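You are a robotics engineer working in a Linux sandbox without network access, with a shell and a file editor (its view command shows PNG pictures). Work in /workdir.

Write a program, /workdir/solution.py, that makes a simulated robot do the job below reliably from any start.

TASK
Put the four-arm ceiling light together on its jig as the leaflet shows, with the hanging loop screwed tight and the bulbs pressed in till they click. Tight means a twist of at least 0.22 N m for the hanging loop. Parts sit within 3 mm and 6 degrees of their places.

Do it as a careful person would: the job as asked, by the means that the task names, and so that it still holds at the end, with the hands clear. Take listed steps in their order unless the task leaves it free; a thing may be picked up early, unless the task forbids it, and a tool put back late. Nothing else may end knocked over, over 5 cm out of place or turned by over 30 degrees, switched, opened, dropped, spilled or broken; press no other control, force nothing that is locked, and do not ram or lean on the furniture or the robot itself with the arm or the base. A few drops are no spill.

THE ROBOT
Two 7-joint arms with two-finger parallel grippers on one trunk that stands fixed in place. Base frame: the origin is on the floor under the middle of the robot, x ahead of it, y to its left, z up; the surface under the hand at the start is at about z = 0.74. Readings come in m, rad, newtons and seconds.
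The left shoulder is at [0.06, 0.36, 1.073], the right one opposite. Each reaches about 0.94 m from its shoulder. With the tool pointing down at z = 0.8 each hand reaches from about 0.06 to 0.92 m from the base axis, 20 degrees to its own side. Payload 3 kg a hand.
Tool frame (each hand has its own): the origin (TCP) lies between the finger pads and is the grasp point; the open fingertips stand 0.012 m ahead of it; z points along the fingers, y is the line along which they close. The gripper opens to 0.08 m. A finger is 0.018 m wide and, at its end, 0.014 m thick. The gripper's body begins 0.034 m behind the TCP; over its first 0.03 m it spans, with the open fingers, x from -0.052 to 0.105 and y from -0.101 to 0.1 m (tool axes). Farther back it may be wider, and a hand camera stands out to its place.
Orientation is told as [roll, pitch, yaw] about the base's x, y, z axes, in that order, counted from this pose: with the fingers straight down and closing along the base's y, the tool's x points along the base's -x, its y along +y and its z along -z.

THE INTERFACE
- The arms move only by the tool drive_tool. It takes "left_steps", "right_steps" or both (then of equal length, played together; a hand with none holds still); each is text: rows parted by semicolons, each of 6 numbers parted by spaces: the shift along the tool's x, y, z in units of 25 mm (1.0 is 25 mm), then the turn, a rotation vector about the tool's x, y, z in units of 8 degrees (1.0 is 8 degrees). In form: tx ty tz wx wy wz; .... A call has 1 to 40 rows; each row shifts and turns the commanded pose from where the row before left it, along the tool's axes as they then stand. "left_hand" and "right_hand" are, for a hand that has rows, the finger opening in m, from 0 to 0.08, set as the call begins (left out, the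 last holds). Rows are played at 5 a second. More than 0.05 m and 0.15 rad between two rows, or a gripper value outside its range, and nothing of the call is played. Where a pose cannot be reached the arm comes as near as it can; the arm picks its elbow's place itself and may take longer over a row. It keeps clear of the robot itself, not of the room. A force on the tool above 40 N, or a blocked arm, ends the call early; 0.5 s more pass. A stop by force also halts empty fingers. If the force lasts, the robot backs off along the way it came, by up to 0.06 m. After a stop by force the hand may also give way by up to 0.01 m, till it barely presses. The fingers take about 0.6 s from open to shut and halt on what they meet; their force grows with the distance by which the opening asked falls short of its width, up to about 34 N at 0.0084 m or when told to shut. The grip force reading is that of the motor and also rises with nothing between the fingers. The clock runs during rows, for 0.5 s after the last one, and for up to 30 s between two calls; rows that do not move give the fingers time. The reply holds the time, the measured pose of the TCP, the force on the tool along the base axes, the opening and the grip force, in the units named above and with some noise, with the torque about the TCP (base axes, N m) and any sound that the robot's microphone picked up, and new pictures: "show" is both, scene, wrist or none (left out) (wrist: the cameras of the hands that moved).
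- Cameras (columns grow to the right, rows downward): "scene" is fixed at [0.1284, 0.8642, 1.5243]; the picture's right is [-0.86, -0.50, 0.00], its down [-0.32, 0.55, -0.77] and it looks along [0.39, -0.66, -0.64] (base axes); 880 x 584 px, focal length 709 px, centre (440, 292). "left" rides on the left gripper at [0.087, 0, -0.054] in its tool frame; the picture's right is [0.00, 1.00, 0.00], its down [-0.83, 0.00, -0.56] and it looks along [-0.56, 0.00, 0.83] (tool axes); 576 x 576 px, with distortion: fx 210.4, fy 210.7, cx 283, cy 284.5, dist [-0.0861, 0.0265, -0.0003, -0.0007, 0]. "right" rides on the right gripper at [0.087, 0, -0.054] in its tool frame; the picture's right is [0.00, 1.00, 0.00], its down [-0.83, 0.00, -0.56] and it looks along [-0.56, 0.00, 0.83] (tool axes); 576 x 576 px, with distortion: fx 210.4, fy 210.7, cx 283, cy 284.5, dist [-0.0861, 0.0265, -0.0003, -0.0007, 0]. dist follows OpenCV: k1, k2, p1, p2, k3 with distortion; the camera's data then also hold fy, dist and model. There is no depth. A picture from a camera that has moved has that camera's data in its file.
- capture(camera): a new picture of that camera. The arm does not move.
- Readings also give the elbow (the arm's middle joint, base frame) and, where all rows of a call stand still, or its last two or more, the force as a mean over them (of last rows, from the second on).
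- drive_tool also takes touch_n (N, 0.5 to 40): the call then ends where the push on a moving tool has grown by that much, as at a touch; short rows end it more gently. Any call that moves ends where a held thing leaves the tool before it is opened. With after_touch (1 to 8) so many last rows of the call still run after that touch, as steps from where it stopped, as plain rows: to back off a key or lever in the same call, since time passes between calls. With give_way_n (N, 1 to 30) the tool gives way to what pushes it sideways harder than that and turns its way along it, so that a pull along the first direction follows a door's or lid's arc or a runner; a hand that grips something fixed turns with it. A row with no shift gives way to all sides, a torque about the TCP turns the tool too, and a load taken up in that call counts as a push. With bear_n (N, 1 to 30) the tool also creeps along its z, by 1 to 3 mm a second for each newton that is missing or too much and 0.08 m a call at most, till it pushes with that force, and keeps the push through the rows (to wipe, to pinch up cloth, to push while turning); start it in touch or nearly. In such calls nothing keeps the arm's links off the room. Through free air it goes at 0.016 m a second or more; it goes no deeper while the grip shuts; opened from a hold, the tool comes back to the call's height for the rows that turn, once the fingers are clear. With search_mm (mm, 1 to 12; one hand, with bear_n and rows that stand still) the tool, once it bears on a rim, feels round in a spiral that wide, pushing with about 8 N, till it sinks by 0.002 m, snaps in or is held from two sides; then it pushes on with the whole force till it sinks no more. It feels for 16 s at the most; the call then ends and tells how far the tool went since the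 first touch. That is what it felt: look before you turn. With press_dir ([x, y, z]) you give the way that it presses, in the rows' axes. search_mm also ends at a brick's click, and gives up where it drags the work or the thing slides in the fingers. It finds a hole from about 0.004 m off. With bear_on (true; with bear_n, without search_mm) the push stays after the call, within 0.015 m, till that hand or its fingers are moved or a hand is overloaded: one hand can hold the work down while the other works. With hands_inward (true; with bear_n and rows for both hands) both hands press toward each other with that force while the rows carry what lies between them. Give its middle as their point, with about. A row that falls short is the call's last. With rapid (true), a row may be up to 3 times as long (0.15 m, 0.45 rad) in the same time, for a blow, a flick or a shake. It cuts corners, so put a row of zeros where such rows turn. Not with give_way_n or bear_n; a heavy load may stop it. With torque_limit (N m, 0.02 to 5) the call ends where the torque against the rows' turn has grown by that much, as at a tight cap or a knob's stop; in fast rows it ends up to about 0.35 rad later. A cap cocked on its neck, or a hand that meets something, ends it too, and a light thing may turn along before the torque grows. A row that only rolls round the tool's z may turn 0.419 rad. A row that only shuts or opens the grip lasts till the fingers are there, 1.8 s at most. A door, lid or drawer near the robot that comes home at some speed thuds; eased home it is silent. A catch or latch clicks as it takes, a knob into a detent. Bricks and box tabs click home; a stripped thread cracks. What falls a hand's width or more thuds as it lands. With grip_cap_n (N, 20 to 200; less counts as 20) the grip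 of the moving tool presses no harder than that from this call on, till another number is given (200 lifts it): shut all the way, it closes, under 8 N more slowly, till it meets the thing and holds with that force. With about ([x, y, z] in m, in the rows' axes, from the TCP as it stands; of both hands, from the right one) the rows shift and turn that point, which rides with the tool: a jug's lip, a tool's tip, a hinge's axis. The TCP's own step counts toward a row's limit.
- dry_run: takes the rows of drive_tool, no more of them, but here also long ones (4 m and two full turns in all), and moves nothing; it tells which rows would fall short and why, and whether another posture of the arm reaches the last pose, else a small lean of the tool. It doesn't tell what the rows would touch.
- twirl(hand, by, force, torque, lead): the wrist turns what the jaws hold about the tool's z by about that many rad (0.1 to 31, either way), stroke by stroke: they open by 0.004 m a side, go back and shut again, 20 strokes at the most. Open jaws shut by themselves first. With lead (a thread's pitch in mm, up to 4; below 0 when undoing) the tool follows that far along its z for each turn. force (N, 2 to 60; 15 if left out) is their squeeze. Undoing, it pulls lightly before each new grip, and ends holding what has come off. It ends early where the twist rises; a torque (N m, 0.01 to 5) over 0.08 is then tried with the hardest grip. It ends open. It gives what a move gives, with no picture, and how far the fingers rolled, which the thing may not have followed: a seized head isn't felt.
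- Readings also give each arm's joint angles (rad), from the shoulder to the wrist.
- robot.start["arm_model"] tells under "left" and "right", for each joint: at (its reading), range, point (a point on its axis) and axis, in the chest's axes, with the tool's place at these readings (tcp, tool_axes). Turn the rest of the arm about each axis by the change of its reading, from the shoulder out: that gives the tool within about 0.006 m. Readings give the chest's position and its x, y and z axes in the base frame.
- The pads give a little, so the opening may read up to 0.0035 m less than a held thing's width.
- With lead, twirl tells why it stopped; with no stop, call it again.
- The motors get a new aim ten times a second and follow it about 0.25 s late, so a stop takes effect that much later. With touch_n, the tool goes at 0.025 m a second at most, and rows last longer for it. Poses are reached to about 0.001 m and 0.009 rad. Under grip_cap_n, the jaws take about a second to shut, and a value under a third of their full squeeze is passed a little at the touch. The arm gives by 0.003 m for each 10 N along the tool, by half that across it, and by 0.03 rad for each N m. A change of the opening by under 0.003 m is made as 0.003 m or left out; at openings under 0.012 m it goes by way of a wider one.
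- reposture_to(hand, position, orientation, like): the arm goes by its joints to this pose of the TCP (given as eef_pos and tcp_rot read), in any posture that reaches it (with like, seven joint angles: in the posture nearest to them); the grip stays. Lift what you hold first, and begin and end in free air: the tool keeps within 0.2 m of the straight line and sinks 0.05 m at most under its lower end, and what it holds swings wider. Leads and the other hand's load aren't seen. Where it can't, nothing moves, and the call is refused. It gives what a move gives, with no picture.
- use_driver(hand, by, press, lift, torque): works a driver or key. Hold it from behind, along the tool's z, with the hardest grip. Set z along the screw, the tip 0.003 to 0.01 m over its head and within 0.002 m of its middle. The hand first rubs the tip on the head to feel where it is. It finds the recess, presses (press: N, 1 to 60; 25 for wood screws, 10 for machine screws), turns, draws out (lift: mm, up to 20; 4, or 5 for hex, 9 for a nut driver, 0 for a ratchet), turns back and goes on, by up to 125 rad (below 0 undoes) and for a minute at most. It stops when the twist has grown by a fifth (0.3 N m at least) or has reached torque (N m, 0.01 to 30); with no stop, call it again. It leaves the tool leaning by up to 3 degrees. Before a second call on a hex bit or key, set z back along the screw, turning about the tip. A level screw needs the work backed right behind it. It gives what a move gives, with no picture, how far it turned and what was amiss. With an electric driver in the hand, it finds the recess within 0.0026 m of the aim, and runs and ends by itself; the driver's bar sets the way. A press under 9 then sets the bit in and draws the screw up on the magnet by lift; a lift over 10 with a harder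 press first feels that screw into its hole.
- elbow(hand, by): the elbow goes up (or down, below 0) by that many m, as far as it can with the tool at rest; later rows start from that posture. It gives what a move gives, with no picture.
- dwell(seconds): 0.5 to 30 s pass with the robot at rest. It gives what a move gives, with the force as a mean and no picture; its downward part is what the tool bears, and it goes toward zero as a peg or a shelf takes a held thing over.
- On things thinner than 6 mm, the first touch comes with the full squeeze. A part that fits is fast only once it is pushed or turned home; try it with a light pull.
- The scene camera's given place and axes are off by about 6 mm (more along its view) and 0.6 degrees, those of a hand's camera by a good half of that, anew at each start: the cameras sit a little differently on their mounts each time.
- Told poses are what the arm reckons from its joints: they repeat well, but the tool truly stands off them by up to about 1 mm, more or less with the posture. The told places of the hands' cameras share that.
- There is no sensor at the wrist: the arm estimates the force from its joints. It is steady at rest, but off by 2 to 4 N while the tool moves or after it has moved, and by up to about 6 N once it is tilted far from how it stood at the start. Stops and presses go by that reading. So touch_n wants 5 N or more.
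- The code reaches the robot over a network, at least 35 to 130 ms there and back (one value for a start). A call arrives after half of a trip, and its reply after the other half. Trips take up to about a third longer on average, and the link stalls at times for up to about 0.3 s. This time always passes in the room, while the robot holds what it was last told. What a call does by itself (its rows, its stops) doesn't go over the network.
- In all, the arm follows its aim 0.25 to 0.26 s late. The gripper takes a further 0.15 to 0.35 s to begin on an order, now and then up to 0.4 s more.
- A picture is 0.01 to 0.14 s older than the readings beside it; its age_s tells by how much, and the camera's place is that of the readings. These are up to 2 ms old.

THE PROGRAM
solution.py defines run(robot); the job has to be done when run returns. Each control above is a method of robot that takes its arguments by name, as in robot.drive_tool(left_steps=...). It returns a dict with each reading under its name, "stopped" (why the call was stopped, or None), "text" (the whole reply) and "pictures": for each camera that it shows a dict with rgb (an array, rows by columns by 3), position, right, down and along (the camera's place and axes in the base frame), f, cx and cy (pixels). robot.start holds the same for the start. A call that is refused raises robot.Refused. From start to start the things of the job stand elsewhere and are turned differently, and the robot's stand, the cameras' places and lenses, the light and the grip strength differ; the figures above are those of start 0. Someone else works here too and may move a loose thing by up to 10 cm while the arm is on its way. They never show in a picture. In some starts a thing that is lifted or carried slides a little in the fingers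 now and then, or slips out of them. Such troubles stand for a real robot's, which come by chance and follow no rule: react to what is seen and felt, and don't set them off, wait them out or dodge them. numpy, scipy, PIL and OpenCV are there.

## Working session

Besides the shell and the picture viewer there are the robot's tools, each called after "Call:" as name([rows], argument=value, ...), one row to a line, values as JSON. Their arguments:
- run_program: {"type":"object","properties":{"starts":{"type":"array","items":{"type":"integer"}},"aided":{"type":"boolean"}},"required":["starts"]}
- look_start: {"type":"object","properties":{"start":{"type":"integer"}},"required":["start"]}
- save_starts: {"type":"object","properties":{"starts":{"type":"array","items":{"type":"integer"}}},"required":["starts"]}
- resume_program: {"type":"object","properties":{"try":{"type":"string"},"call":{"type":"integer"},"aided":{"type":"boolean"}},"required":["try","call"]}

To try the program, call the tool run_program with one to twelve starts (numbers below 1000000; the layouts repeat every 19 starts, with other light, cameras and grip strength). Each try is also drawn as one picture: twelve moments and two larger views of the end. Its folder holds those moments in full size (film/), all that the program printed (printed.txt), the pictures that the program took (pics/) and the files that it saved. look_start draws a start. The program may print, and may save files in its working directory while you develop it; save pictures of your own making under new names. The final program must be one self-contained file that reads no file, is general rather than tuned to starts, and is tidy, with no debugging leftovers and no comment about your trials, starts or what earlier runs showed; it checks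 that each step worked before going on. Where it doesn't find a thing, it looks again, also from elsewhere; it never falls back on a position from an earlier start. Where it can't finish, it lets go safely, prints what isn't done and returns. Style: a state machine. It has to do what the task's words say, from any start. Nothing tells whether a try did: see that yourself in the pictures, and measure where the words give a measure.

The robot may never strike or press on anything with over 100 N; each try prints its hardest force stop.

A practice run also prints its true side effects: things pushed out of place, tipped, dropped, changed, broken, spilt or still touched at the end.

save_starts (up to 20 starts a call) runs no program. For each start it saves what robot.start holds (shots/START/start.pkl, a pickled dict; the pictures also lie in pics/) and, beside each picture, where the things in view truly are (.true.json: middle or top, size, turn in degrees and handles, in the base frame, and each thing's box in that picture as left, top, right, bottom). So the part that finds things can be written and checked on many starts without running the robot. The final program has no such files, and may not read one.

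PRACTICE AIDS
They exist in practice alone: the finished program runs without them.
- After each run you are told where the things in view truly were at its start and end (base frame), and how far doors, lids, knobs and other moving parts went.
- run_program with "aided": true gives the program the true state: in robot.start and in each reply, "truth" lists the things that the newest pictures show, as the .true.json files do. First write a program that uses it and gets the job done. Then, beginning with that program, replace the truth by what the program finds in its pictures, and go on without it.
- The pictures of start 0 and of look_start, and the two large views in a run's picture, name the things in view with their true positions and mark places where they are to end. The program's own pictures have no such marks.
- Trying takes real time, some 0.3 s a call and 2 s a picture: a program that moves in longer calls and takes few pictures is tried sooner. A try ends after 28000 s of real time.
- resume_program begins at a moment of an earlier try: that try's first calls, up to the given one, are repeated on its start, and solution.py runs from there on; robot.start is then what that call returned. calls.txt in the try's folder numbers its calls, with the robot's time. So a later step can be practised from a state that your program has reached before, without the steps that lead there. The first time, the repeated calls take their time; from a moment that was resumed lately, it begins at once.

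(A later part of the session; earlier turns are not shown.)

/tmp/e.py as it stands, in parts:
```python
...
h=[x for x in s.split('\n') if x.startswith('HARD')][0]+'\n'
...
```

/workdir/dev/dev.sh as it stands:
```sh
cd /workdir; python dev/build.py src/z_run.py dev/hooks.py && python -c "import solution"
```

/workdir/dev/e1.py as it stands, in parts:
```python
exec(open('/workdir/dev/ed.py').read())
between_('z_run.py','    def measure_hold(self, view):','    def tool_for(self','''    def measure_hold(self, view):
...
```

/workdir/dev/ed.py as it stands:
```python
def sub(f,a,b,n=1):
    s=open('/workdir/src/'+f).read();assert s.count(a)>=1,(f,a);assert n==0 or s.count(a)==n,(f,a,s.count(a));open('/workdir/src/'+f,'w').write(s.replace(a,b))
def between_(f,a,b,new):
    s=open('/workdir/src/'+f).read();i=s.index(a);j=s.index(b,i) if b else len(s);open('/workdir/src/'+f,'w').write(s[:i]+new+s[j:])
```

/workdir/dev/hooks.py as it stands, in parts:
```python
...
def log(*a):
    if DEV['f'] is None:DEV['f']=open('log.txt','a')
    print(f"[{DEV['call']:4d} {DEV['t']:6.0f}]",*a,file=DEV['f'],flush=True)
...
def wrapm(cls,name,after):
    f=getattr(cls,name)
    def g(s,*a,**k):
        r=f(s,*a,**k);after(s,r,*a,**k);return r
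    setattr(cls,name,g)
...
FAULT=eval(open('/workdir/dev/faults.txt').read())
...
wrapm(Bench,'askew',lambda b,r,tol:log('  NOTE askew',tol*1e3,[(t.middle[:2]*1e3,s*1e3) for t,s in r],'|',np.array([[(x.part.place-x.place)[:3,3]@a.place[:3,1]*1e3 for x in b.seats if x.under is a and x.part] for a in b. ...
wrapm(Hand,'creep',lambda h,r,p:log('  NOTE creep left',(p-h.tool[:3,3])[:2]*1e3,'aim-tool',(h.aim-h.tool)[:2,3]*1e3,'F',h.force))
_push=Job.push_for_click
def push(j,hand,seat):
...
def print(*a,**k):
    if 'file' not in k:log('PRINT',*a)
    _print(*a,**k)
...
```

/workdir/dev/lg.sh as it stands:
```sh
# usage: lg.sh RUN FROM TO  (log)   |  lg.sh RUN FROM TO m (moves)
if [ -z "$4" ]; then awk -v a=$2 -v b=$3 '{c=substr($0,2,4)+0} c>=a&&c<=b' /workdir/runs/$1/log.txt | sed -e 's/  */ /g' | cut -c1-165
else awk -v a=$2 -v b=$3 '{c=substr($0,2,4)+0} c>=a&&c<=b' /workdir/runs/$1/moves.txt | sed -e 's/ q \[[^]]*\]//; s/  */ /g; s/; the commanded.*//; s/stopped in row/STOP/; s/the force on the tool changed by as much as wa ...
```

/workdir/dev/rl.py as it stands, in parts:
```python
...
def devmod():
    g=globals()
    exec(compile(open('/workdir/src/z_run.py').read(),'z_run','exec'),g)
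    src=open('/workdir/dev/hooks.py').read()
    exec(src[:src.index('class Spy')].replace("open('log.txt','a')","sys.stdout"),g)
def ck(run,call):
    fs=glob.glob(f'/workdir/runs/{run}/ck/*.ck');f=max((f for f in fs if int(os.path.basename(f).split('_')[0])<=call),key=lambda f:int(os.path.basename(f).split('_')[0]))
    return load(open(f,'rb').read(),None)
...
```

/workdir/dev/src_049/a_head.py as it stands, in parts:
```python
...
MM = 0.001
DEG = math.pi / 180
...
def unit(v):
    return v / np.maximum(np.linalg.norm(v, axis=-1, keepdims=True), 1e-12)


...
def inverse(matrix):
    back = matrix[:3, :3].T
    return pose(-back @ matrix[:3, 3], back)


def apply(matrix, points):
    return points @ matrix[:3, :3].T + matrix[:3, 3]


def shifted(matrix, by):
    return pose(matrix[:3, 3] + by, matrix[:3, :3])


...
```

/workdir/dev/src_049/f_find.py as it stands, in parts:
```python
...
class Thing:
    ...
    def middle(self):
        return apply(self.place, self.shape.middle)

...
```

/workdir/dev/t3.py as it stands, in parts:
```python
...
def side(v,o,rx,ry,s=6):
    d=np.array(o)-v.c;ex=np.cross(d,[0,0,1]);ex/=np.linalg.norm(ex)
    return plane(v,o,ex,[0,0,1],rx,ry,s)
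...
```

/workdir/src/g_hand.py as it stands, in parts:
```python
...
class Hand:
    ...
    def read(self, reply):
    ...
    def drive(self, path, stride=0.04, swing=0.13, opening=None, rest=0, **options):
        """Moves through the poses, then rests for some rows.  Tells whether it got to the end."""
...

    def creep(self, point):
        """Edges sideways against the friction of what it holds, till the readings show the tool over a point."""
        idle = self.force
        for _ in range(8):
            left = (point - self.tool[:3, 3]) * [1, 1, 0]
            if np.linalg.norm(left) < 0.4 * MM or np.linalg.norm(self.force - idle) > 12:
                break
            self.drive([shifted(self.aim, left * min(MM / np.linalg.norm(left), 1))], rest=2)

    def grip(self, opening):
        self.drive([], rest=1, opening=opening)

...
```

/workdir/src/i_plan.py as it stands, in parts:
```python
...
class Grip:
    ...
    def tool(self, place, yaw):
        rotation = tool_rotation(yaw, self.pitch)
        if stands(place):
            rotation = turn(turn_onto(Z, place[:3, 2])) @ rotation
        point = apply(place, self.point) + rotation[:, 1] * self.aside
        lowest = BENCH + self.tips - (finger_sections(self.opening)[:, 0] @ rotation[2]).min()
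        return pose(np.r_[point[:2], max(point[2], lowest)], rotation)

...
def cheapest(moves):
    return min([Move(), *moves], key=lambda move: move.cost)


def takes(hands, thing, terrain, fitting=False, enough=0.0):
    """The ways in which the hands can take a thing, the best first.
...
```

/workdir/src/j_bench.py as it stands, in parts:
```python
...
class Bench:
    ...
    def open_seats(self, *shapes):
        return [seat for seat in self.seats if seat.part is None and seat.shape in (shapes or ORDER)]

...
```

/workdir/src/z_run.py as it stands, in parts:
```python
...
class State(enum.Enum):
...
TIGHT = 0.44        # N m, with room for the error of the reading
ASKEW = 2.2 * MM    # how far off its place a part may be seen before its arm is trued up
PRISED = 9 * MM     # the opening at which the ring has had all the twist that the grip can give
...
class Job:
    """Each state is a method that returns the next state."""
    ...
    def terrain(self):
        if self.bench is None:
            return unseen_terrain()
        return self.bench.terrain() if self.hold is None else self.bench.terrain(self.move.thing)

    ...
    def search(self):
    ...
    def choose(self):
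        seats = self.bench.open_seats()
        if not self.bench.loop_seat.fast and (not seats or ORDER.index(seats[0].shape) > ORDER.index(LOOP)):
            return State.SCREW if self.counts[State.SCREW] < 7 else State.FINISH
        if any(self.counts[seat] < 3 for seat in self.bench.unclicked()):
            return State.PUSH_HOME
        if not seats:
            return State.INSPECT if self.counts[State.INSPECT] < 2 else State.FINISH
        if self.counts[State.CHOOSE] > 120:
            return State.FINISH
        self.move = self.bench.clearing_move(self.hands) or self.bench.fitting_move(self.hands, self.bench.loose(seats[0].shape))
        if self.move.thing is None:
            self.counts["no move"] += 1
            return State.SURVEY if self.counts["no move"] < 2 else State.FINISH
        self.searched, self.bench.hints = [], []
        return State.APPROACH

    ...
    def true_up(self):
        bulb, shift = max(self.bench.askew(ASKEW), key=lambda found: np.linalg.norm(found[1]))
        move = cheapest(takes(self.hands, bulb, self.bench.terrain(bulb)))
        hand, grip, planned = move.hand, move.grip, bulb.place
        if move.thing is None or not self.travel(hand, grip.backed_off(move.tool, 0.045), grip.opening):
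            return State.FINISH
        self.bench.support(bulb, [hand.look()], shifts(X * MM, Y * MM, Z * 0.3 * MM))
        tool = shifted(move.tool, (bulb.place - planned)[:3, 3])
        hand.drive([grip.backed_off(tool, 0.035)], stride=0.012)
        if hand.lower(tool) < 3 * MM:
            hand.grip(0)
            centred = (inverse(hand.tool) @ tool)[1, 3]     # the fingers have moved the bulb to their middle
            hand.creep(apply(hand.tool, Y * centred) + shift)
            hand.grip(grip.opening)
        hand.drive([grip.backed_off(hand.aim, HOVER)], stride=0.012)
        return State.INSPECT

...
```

```bash
cd /workdir; sh dev/lg.sh 050_start131 564 640 | grep -v "support\|settle"; sh dev/lg.sh 050_start131 576 592 m
```

```text
[ 564 1648] CHOOSE
[ 564 1648] INSPECT
[ 575 1689] NOTE askew 2.2 [(array([620.4, 214.2]), array([-2.1, -2.1, 0. ]))] | 45:-1.0,-1.8,-0.9 135:-3.3,-2.8,-2.6 -135:-1.5,-1.7,-1.5 -45:-1.7,-0.8,-1.5
[ 575 1689] INSPECTED
[ 575 1689] TRUE_UP
[ 575 1689] NOTE askew 2.2 [(array([620.4, 214.2]), array([-2.1, -2.1, 0. ]))] | 45:-1.0,-1.8,-0.9 135:-3.3,-2.8,-2.6 -135:-1.5,-1.7,-1.5 -45:-1.7,-0.8,-1.5
[ 579 1708] lower gap -0.5 xy [ 0.5 -0.2] F [-0.2 0.1 2.6] 
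[ 580 1709] grip w 22.9
[ 588 1718] NOTE creep left [0. 0.4] aim-tool [-3. 3.] F [ 3.7 -6. 1.6]
[ 590 1722] INSPECT
[ 601 1766] NOTE askew 2.2 [] | 45:-1.0,-1.6,-1.0 135:-1.7,-1.1,-1.2 -135:-1.3,-1.5,-1.2 -45:-1.5,-0.6,-1.4
[ 601 1766] INSPECTED
[ 601 1766] FINISH
[ 608 1818] NOTE askew 3.0 [] | 45:-1.0,-1.6,-1.0 135:-1.7,-1.1,-1.2 -135:-1.3,-1.5,-1.2 -45:-1.5,-0.6,-1.4
[ 608 1818] PRINT The light is put together.
[ 608 1818] END real 922 cpu 24 mem 160
[ 576 1702.8] r 15 {'right_hand': 0.0388} -> [620.1 214.2 915.6] [ -0.4 -19.2 0.1] F [ 1.3 -1.4 1.6] T [0.05, 0.0, -0.03] w 38.4 
[ 577 1703.8] r 2 {'show': 'wrist'} -> [620.1 214.2 915.7] [ -0.4 -19.2 0.1] F [ 1.3 -1.5 1.6] T [0.03, -0.01, -0.03] w 38.4 
[ 578 1704.7] r 1 {} -> [620.1 214.6 904.7] [ -0.4 -19.2 0.1] F [1.2 1. 3. ] T [0.09, 0.1, -0.3] w 38.4 
[ 579 1707.8] r 13 {'touch_n': 7} -> [620.6 213.9 869.3] [ -0.4 -19.2 0.1] F [-0.2 0.1 2.6] T [0.01, -0.17, 0.02] w 38.4 
[ 580 1709.0] r 1 {'right_hand': 0.0} -> [621. 212.9 869.4] [ -0.1 -19.7 -0.1] F [-0.2 -1.1 2.1] T [-0.08, -0.2, -0.07] w 22.9 
[ 581 1710.2] r 3 {} -> [621. 213. 869.4] [ -0.2 -19.6 0.3] F [ 2.6 -2.2 1.6] T [0.1, -0.2, -0.12] w 22.9 
[ 582 1711.4] r 3 {} -> [620.7 212.7 869.4] [ -0.1 -19.7 0.3] F [ 4.4 -1.8 1.7] T [0.13, -0.21, -0.07] w 22.9 
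[ 583 1712.6] r 3 {} -> [620.1 212.4 869.3] [ 0. -19.7 0.3] F [ 5. -0.3 1.8] T [0.09, -0.26, -0.04] w 22.9 
[ 584 1713.8] r 3 {} -> [619.6 211.9 869.3] [ 0. -19.7 0.3] F [ 4.5 -0.4 1.7] T [0.12, -0.25, -0.04] w 22.9 
[ 585 1715.0] r 3 {} -> [619. 211.5 869.5] [ -0.1 -19.7 0.3] F [ 5.6 -1.4 1.6] T [0.13, -0.21, -0.03] w 22.9 
[ 586 1716.1] r 3 {} -> [618.8 211.4 869.5] [ -0.1 -19.7 0.3] F [ 4.9 -2. 1.6] T [0.13, -0.21, -0.02] w 22.9 
[ 587 1717.3] r 3 {} -> [618.8 211.5 869.5] [ -0.2 -19.6 0.3] F [ 5. -3.8 1.6] T [0.11, -0.2, -0.03] w 22.9 
[ 588 1718.5] r 3 {} -> [618.9 211.7 869.5] [ -0.3 -19.5 0.2] F [ 3.7 -6. 1.6] T [0.17, -0.15, -0.07] w 22.9 
[ 589 1719.9] r 1 {'right_hand': 0.0388} -> [618.9 211.7 869.5] [ -0.2 -19.5 0.2] F [ 0.8 -0.8 1.2] T [0.06, -0.07, -0.07] w 38.7 
[ 590 1721.8] r 6 {} -> [615.8 214.8 939.5] [ -0.2 -19.5 0.2] F [ 0.2 -0.1 1.5] T [0.11, -0.1, -0.2] w 38.7 
[ 591 1730.2] r 37 {'right_hand': 0.08} -> [744.7 -32.4 931.5] [ -0.3 -0.1 105. ] F [2.7 0.3 0.5] T [-0.04, -0.09, -0.02] w 80.0 
[ 592 1731.1] r 2 {'show': 'wrist'} -> [744.7 -32.4 930.9] [ -0.2 -0.1 105. ] F [2. 0.3 0.7] T [-0.1, -0.11, 0.02] w 80.0 
```

```bash
cd /workdir; python - <<'E'
exec(open('dev/ed.py').read())
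between_('g_hand.py',"    def creep(","    def grip(",'''    def creep(self, way, by):
        """Edges along a direction against the friction of what it holds, till the readings show that it has gone so far."""
        start, idle = self.tool, self.force
        for _ in range(8):
            left = by - (self.tool - start)[:3, 3] @ way
            if left < 0.2 * MM or (idle - self.force) @ way > 10:
                break
            self.drive([shifted(self.aim, way * np.clip(left, 0.5 * MM, MM))], rest=2)

''')
sub('z_run.py',"""            centred = (inverse(hand.tool) @ tool)[1, 3]     # the fingers have moved the bulb to their middle
            hand.creep(apply(hand.tool, Y * centred) + shift)
""","""            centred = hand.tool[:3, 1] * (inverse(tool) @ hand.tool)[1, 3]      # the fingers take the bulb to their middle
            hand.creep(unit(shift), (shift - centred) @ unit(shift))
""")
s=open('/workdir/dev/hooks.py').read()
a=s.index("wrapm(Hand,'creep'");b=s.index("_push=Job.push_for_click")
s=s[:a]+"""def _crept(h,r,way,by):
    log('  NOTE creep by %.1f'%(by*1e3),'aim-tool',(h.aim-h.tool)[:2,3]*1e3,'F',h.force)
    if FAULT.get('pull'):
        z,f,aim=h.tool[2,3],h.force[2],h.aim
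        h.drive([shifted(h.aim,Z*3*MM)],stride=.001,rest=3);log('  NOTE pull dz %.1f dF %.1f'%((h.tool[2,3]-z)*1e3,h.force[2]-f));h.drive([aim],stride=.001,rest=2)
wrapm(Hand,'creep',_crept)
ASKEW=FAULT.get('askew',ASKEW*1e3)*MM
"""+s[b:]
open('/workdir/dev/hooks.py','w').write(s)
E
echo "dict(pull=1,askew=1.0)" > dev/faults.txt; sh dev/dev.sh
```

```text
2892 lines
```

Call:
resume_program(try="049_start131", call=564, aided=true)

```text
start 131: the program ran to its end; ended at 2132 s after 133 calls; force stops 0; side effects: none; picture: runs/051_start131/film.png
truly, at the start (base frame, m): light arm middle [0.877, 0.443, 0.777], turned 174.0 degrees; glass dish middle [0.552, 0.037, 0.747], turned 57.0 degrees; candle tube middle [0.498, 0.306, 0.76], turned -173.0 degrees; light arm middle [0.636, 0.266, 0.777], turned -68.0 degrees; glass dish middle [0.938, -0.278, 0.747], turned -35.0 degrees; candle tube middle [0.474, -0.001, 0.76], turned 121.0 degrees; light arm middle [0.75, 0.408, 0.777], turned 121.0 degrees; glass dish middle [0.663, -0.122, 0.747], turned 109.0 degrees; candle tube middle [0.69, 0.023, 0.76], turned -106.0 degrees; light arm middle [0.574, 0.501, 0.777], turned -169.0 degrees; glass dish middle [0.569, -0.355, 0.747], turned -170.0 degrees; candle tube middle [0.671, -0.044, 0.76], turned 66.0 degrees; brass column middle [0.861, 0.539, 0.783], turned -142.0 degrees; candle bulb middle [0.468, -0.161, 0.752], turned -9.0 degrees; candle bulb middle [0.666, -0.316, 0.752], turned 8.0 degrees; candle bulb middle [0.858, -0.194, 0.752], turned -55.0 degrees
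truly, at the end (base frame, m): light arm middle [0.65, 0.08, 0.812], turned -135.0 degrees; glass dish middle [0.619, 0.049, 0.811], turned 103.0 degrees; candle tube middle [0.781, 0.049, 0.829], turned 9.0 degrees; light arm middle [0.75, 0.08, 0.812], turned -45.0 degrees; glass dish middle [0.781, 0.049, 0.811], turned 41.0 degrees; candle tube middle [0.619, 0.212, 0.829], turned -104.0 degrees; light arm middle [0.75, 0.181, 0.812], turned 46.0 degrees; glass dish middle [0.78, 0.212, 0.811], turned 65.0 degrees; candle tube middle [0.619, 0.049, 0.829], turned -90.0 degrees; light arm middle [0.65, 0.181, 0.812], turned 135.0 degrees; glass dish middle [0.619, 0.213, 0.811], turned -79.0 degrees; candle tube middle [0.781, 0.212, 0.829], turned 82.0 degrees; brass column middle [0.7, 0.131, 0.841], turned 36.0 degrees; candle bulb middle [0.619, 0.212, 0.868], turned 60.0 degrees; candle bulb middle [0.619, 0.049, 0.868], turned -75.0 degrees; candle bulb middle [0.781, 0.049, 0.868], turned -120.0 degrees
The light is put together.
```

```bash
cd /workdir; sh dev/lg.sh 051_start131 564 840 | grep -v "support\|settle\|INSPECT\|TRUE_UP" | uniq
```

```text
[ 564 1648] CHOOSE
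[ 575 1689] NOTE askew 1.0 [(array([781.4, 211.6]), array([-0.8, 0.8, 0. ])), (array([620.5, 214.1]), array([-2.1, -2.1, 0. ])), (array([617.2, 51. ]), array([ 1.1, 
[ 579 1706] lower gap -0.2 xy [0.1 0.1] F [0.9 0.3 1. ] 
[ 580 1707] grip w 22.9
[ 583 1710] NOTE creep by 2.2 aim-tool [-1.3 0.3] F [5.6 1.7 1.5]
[ 584 1712] NOTE pull dz 0.3 dF -2.7
[ 598 1762] NOTE askew 1.0 [(array([781.6, 211.4]), array([-0.9, 0.9, 0. ])), (array([619.1, 212.9]), array([-0.8, -0.8, 0. ])), (array([617.3, 50.7]), array([ 0.9, 
[ 603 1787] lower gap -0.0 xy [-0.1 -0.2] F [0.4 0.8 1.1] 
[ 604 1789] grip w 22.9
[ 606 1791] NOTE creep by 1.3 aim-tool [0.7 0. ] F [0.2 0.3 1. ]
[ 607 1793] NOTE pull dz 0.2 dF -6.0
[ 621 1839] NOTE askew 1.0 [(array([781.5, 211.9]), array([-0.8, 0.8, 0. ])), (array([618.9, 213.2]), array([-0.7, -0.7, 0. ])), (array([617.3, 50.8]), array([ 0.8, 
[ 625 1860] lower gap -0.2 xy [-0.6 -0.4] F [1.5 1.1 0.8] 
[ 626 1861] grip w 22.9
[ 628 1863] NOTE creep by 1.2 aim-tool [0.4 0.1] F [0.6 3.2 1. ]
[ 629 1865] NOTE pull dz 0.3 dF -6.0
[ 643 1912] NOTE askew 1.0 [(array([781.6, 211.5]), array([-0.9, 0.9, 0. ])), (array([619.2, 212.9]), array([-0.8, -0.8, 0. ])), (array([780.9, 50.4]), array([-0.6, 
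[ 651 1967] lower gap -0.6 xy [0.4 0.1] F [0.6 1.1 0.5] 
[ 652 1968] grip w 22.9
[ 654 1971] NOTE creep by 1.6 aim-tool [-0.7 0.6] F [ 2.9 -2.4 0.7]
[ 655 1972] NOTE pull dz 0.1 dF -4.3
[ 668 2011] NOTE askew 1.0 [(array([619.4, 212. ]), array([-0.7, -0.7, 0. ])), (array([782.9, 49.6]), array([-0.7, -0.7, -0. ]))] | 45:0.4,-0.2,0.4 135:-1.5,-0.9,-0.
[ 672 2035] lower gap -0.7 xy [ 0. -0.2] F [0.6 1.1 0.9] 
[ 673 2036] grip w 22.9
[ 675 2038] NOTE creep by 0.9 aim-tool [-0.9 -0.5] F [2.8 0.9 1.7]
[ 676 2040] NOTE pull dz 0.2 dF -5.7
[ 690 2086] NOTE askew 1.0 [(array([619.5, 212.1]), array([-0.6, -0.6, 0. ]))] | 45:0.6,0.3,0.2 135:-1.5,-0.8,-0.4 -135:-0.1,-0.3,0.6 -45:-0.9,0.4,0.2
[ 690 2086] FINISH
[ 697 2132] NOTE askew 3.0 [] | 45:0.6,0.3,0.2 135:-1.5,-0.8,-0.4 -135:-0.1,-0.3,0.6 -45:-0.9,0.4,0.2
[ 697 2132] PRINT The light is put together.
[ 697 2132] END real 287 cpu 62 mem 162
```

```bash
cd /workdir; python - <<'E'
exec(open('dev/ed.py').read())
sub('z_run.py',"ASKEW = 2.2 * MM    #","ASKEW = 2 * MM      #")
sub('z_run.py',"return State.INSPECT if self.counts[State.INSPECT] < 2 else State.FINISH","return State.INSPECT if self.counts[State.INSPECT] < 2 + self.counts[State.TRUE_UP] else State.FINISH")
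E
cat > dev/t73.py <<'E'
exec(open('/workdir/dev/rl.py').read())
import re
done=set()
for d in sorted(glob.glob('/workdir/runs/04[6789]_*'),reverse=True):
    run=os.path.basename(d);n=int(run.split('start')[1])%19;txt=open(d+'/log.txt').read()
    m=re.search(r'\[ *(\d+) +\d+\]   INSPECTED',txt)
    if n in done or not m:continue
    job,state,call=ck(run,int(m[1]));b=job.bench
    if b.open_seats():continue
    done.add(n);s=f'{n:2d} {b.jig.middle[:2]}'
    for seat in b.seats[-4:]:
        mv=cheapest(takes(job.hands,seat.part,b.terrain(seat.part)))
        s+=' | none' if mv.thing is None else f' | {mv.hand.side[0]} {mv.cost:.1f} p{mv.grip.pitch/DEG:.0f} o{mv.grip.opening*1e3:.0f} {type(mv.grip).__name__[0]}'
    print(s)
print(sorted(set(range(19))-done))
E
python dev/t73.py
```

```text
13 [0.7 0.1] | l 0.7 p0 o39 G | l 0.7 p0 o39 G | l 0.7 p0 o39 G | l 0.9 p20 o39 G
 5 [ 0.7 -0.1] | l 0.8 p0 o39 G | l 0.7 p0 o39 G | l 0.7 p0 o39 G | r 1.0 p0 o39 G
 4 [0.6 0.1] | l 1.0 p0 o39 G | r 0.7 p0 o39 G | r 0.7 p0 o39 G | r 0.8 p0 o39 G
 3 [ 0.7 -0.1] | l 0.8 p0 o39 G | l 0.7 p0 o39 G | l 0.7 p0 o39 G | r 1.0 p0 o39 G
 2 [0.7 0.1] | l 0.7 p0 o39 G | l 0.7 p0 o39 G | l 0.7 p0 o39 G | l 0.8 p0 o39 G
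 1 [0.7 0. ] | l 0.7 p0 o39 G | l 0.7 p0 o39 G | l 0.7 p0 o39 G | l 0.9 p20 o39 G
 0 [0.7 0.1] | l 0.7 p0 o39 G | l 0.7 p0 o39 G | l 0.7 p0 o39 G | l 0.8 p0 o39 G
18 [0.7 0. ] | l 0.7 p0 o39 G | l 0.7 p0 o39 G | l 0.7 p0 o39 G | l 0.9 p20 o39 G
17 [0.7 0.1] | l 1.0 p0 o39 G | r 0.8 p-20 o39 G | r 0.7 p0 o39 G | r 0.9 p20 o39 G
16 [0.6 0.1] | r 0.9 p20 o39 G | r 0.7 p0 o39 G | r 0.7 p0 o39 G | r 0.7 p0 o39 G
15 [0.7 0.1] | l 0.7 p0 o39 G | l 0.7 p0 o39 G | l 0.7 p0 o39 G | l 0.8 p0 o39 G
12 [ 0.7 -0. ] | l 0.7 p0 o39 G | l 0.7 p0 o39 G | l 0.7 p0 o39 G | r 0.6 p0 o39 G
11 [ 0.7 -0. ] | l 0.7 p0 o39 G | l 0.7 p0 o39 G | l 0.7 p0 o39 G | l 0.9 p-20 o39 G
10 [ 0.7 -0.1] | l 0.8 p-20 o39 G | l 0.7 p0 o39 G | l 0.7 p0 o39 G | r 1.0 p0 o39 G
[6, 7, 8, 9, 14]
```

```bash
cd /workdir; echo "dict(askew=1.6)" > dev/faults.txt; sh dev/dev.sh; cp -r src dev/src_052
```

```text
2892 lines
```

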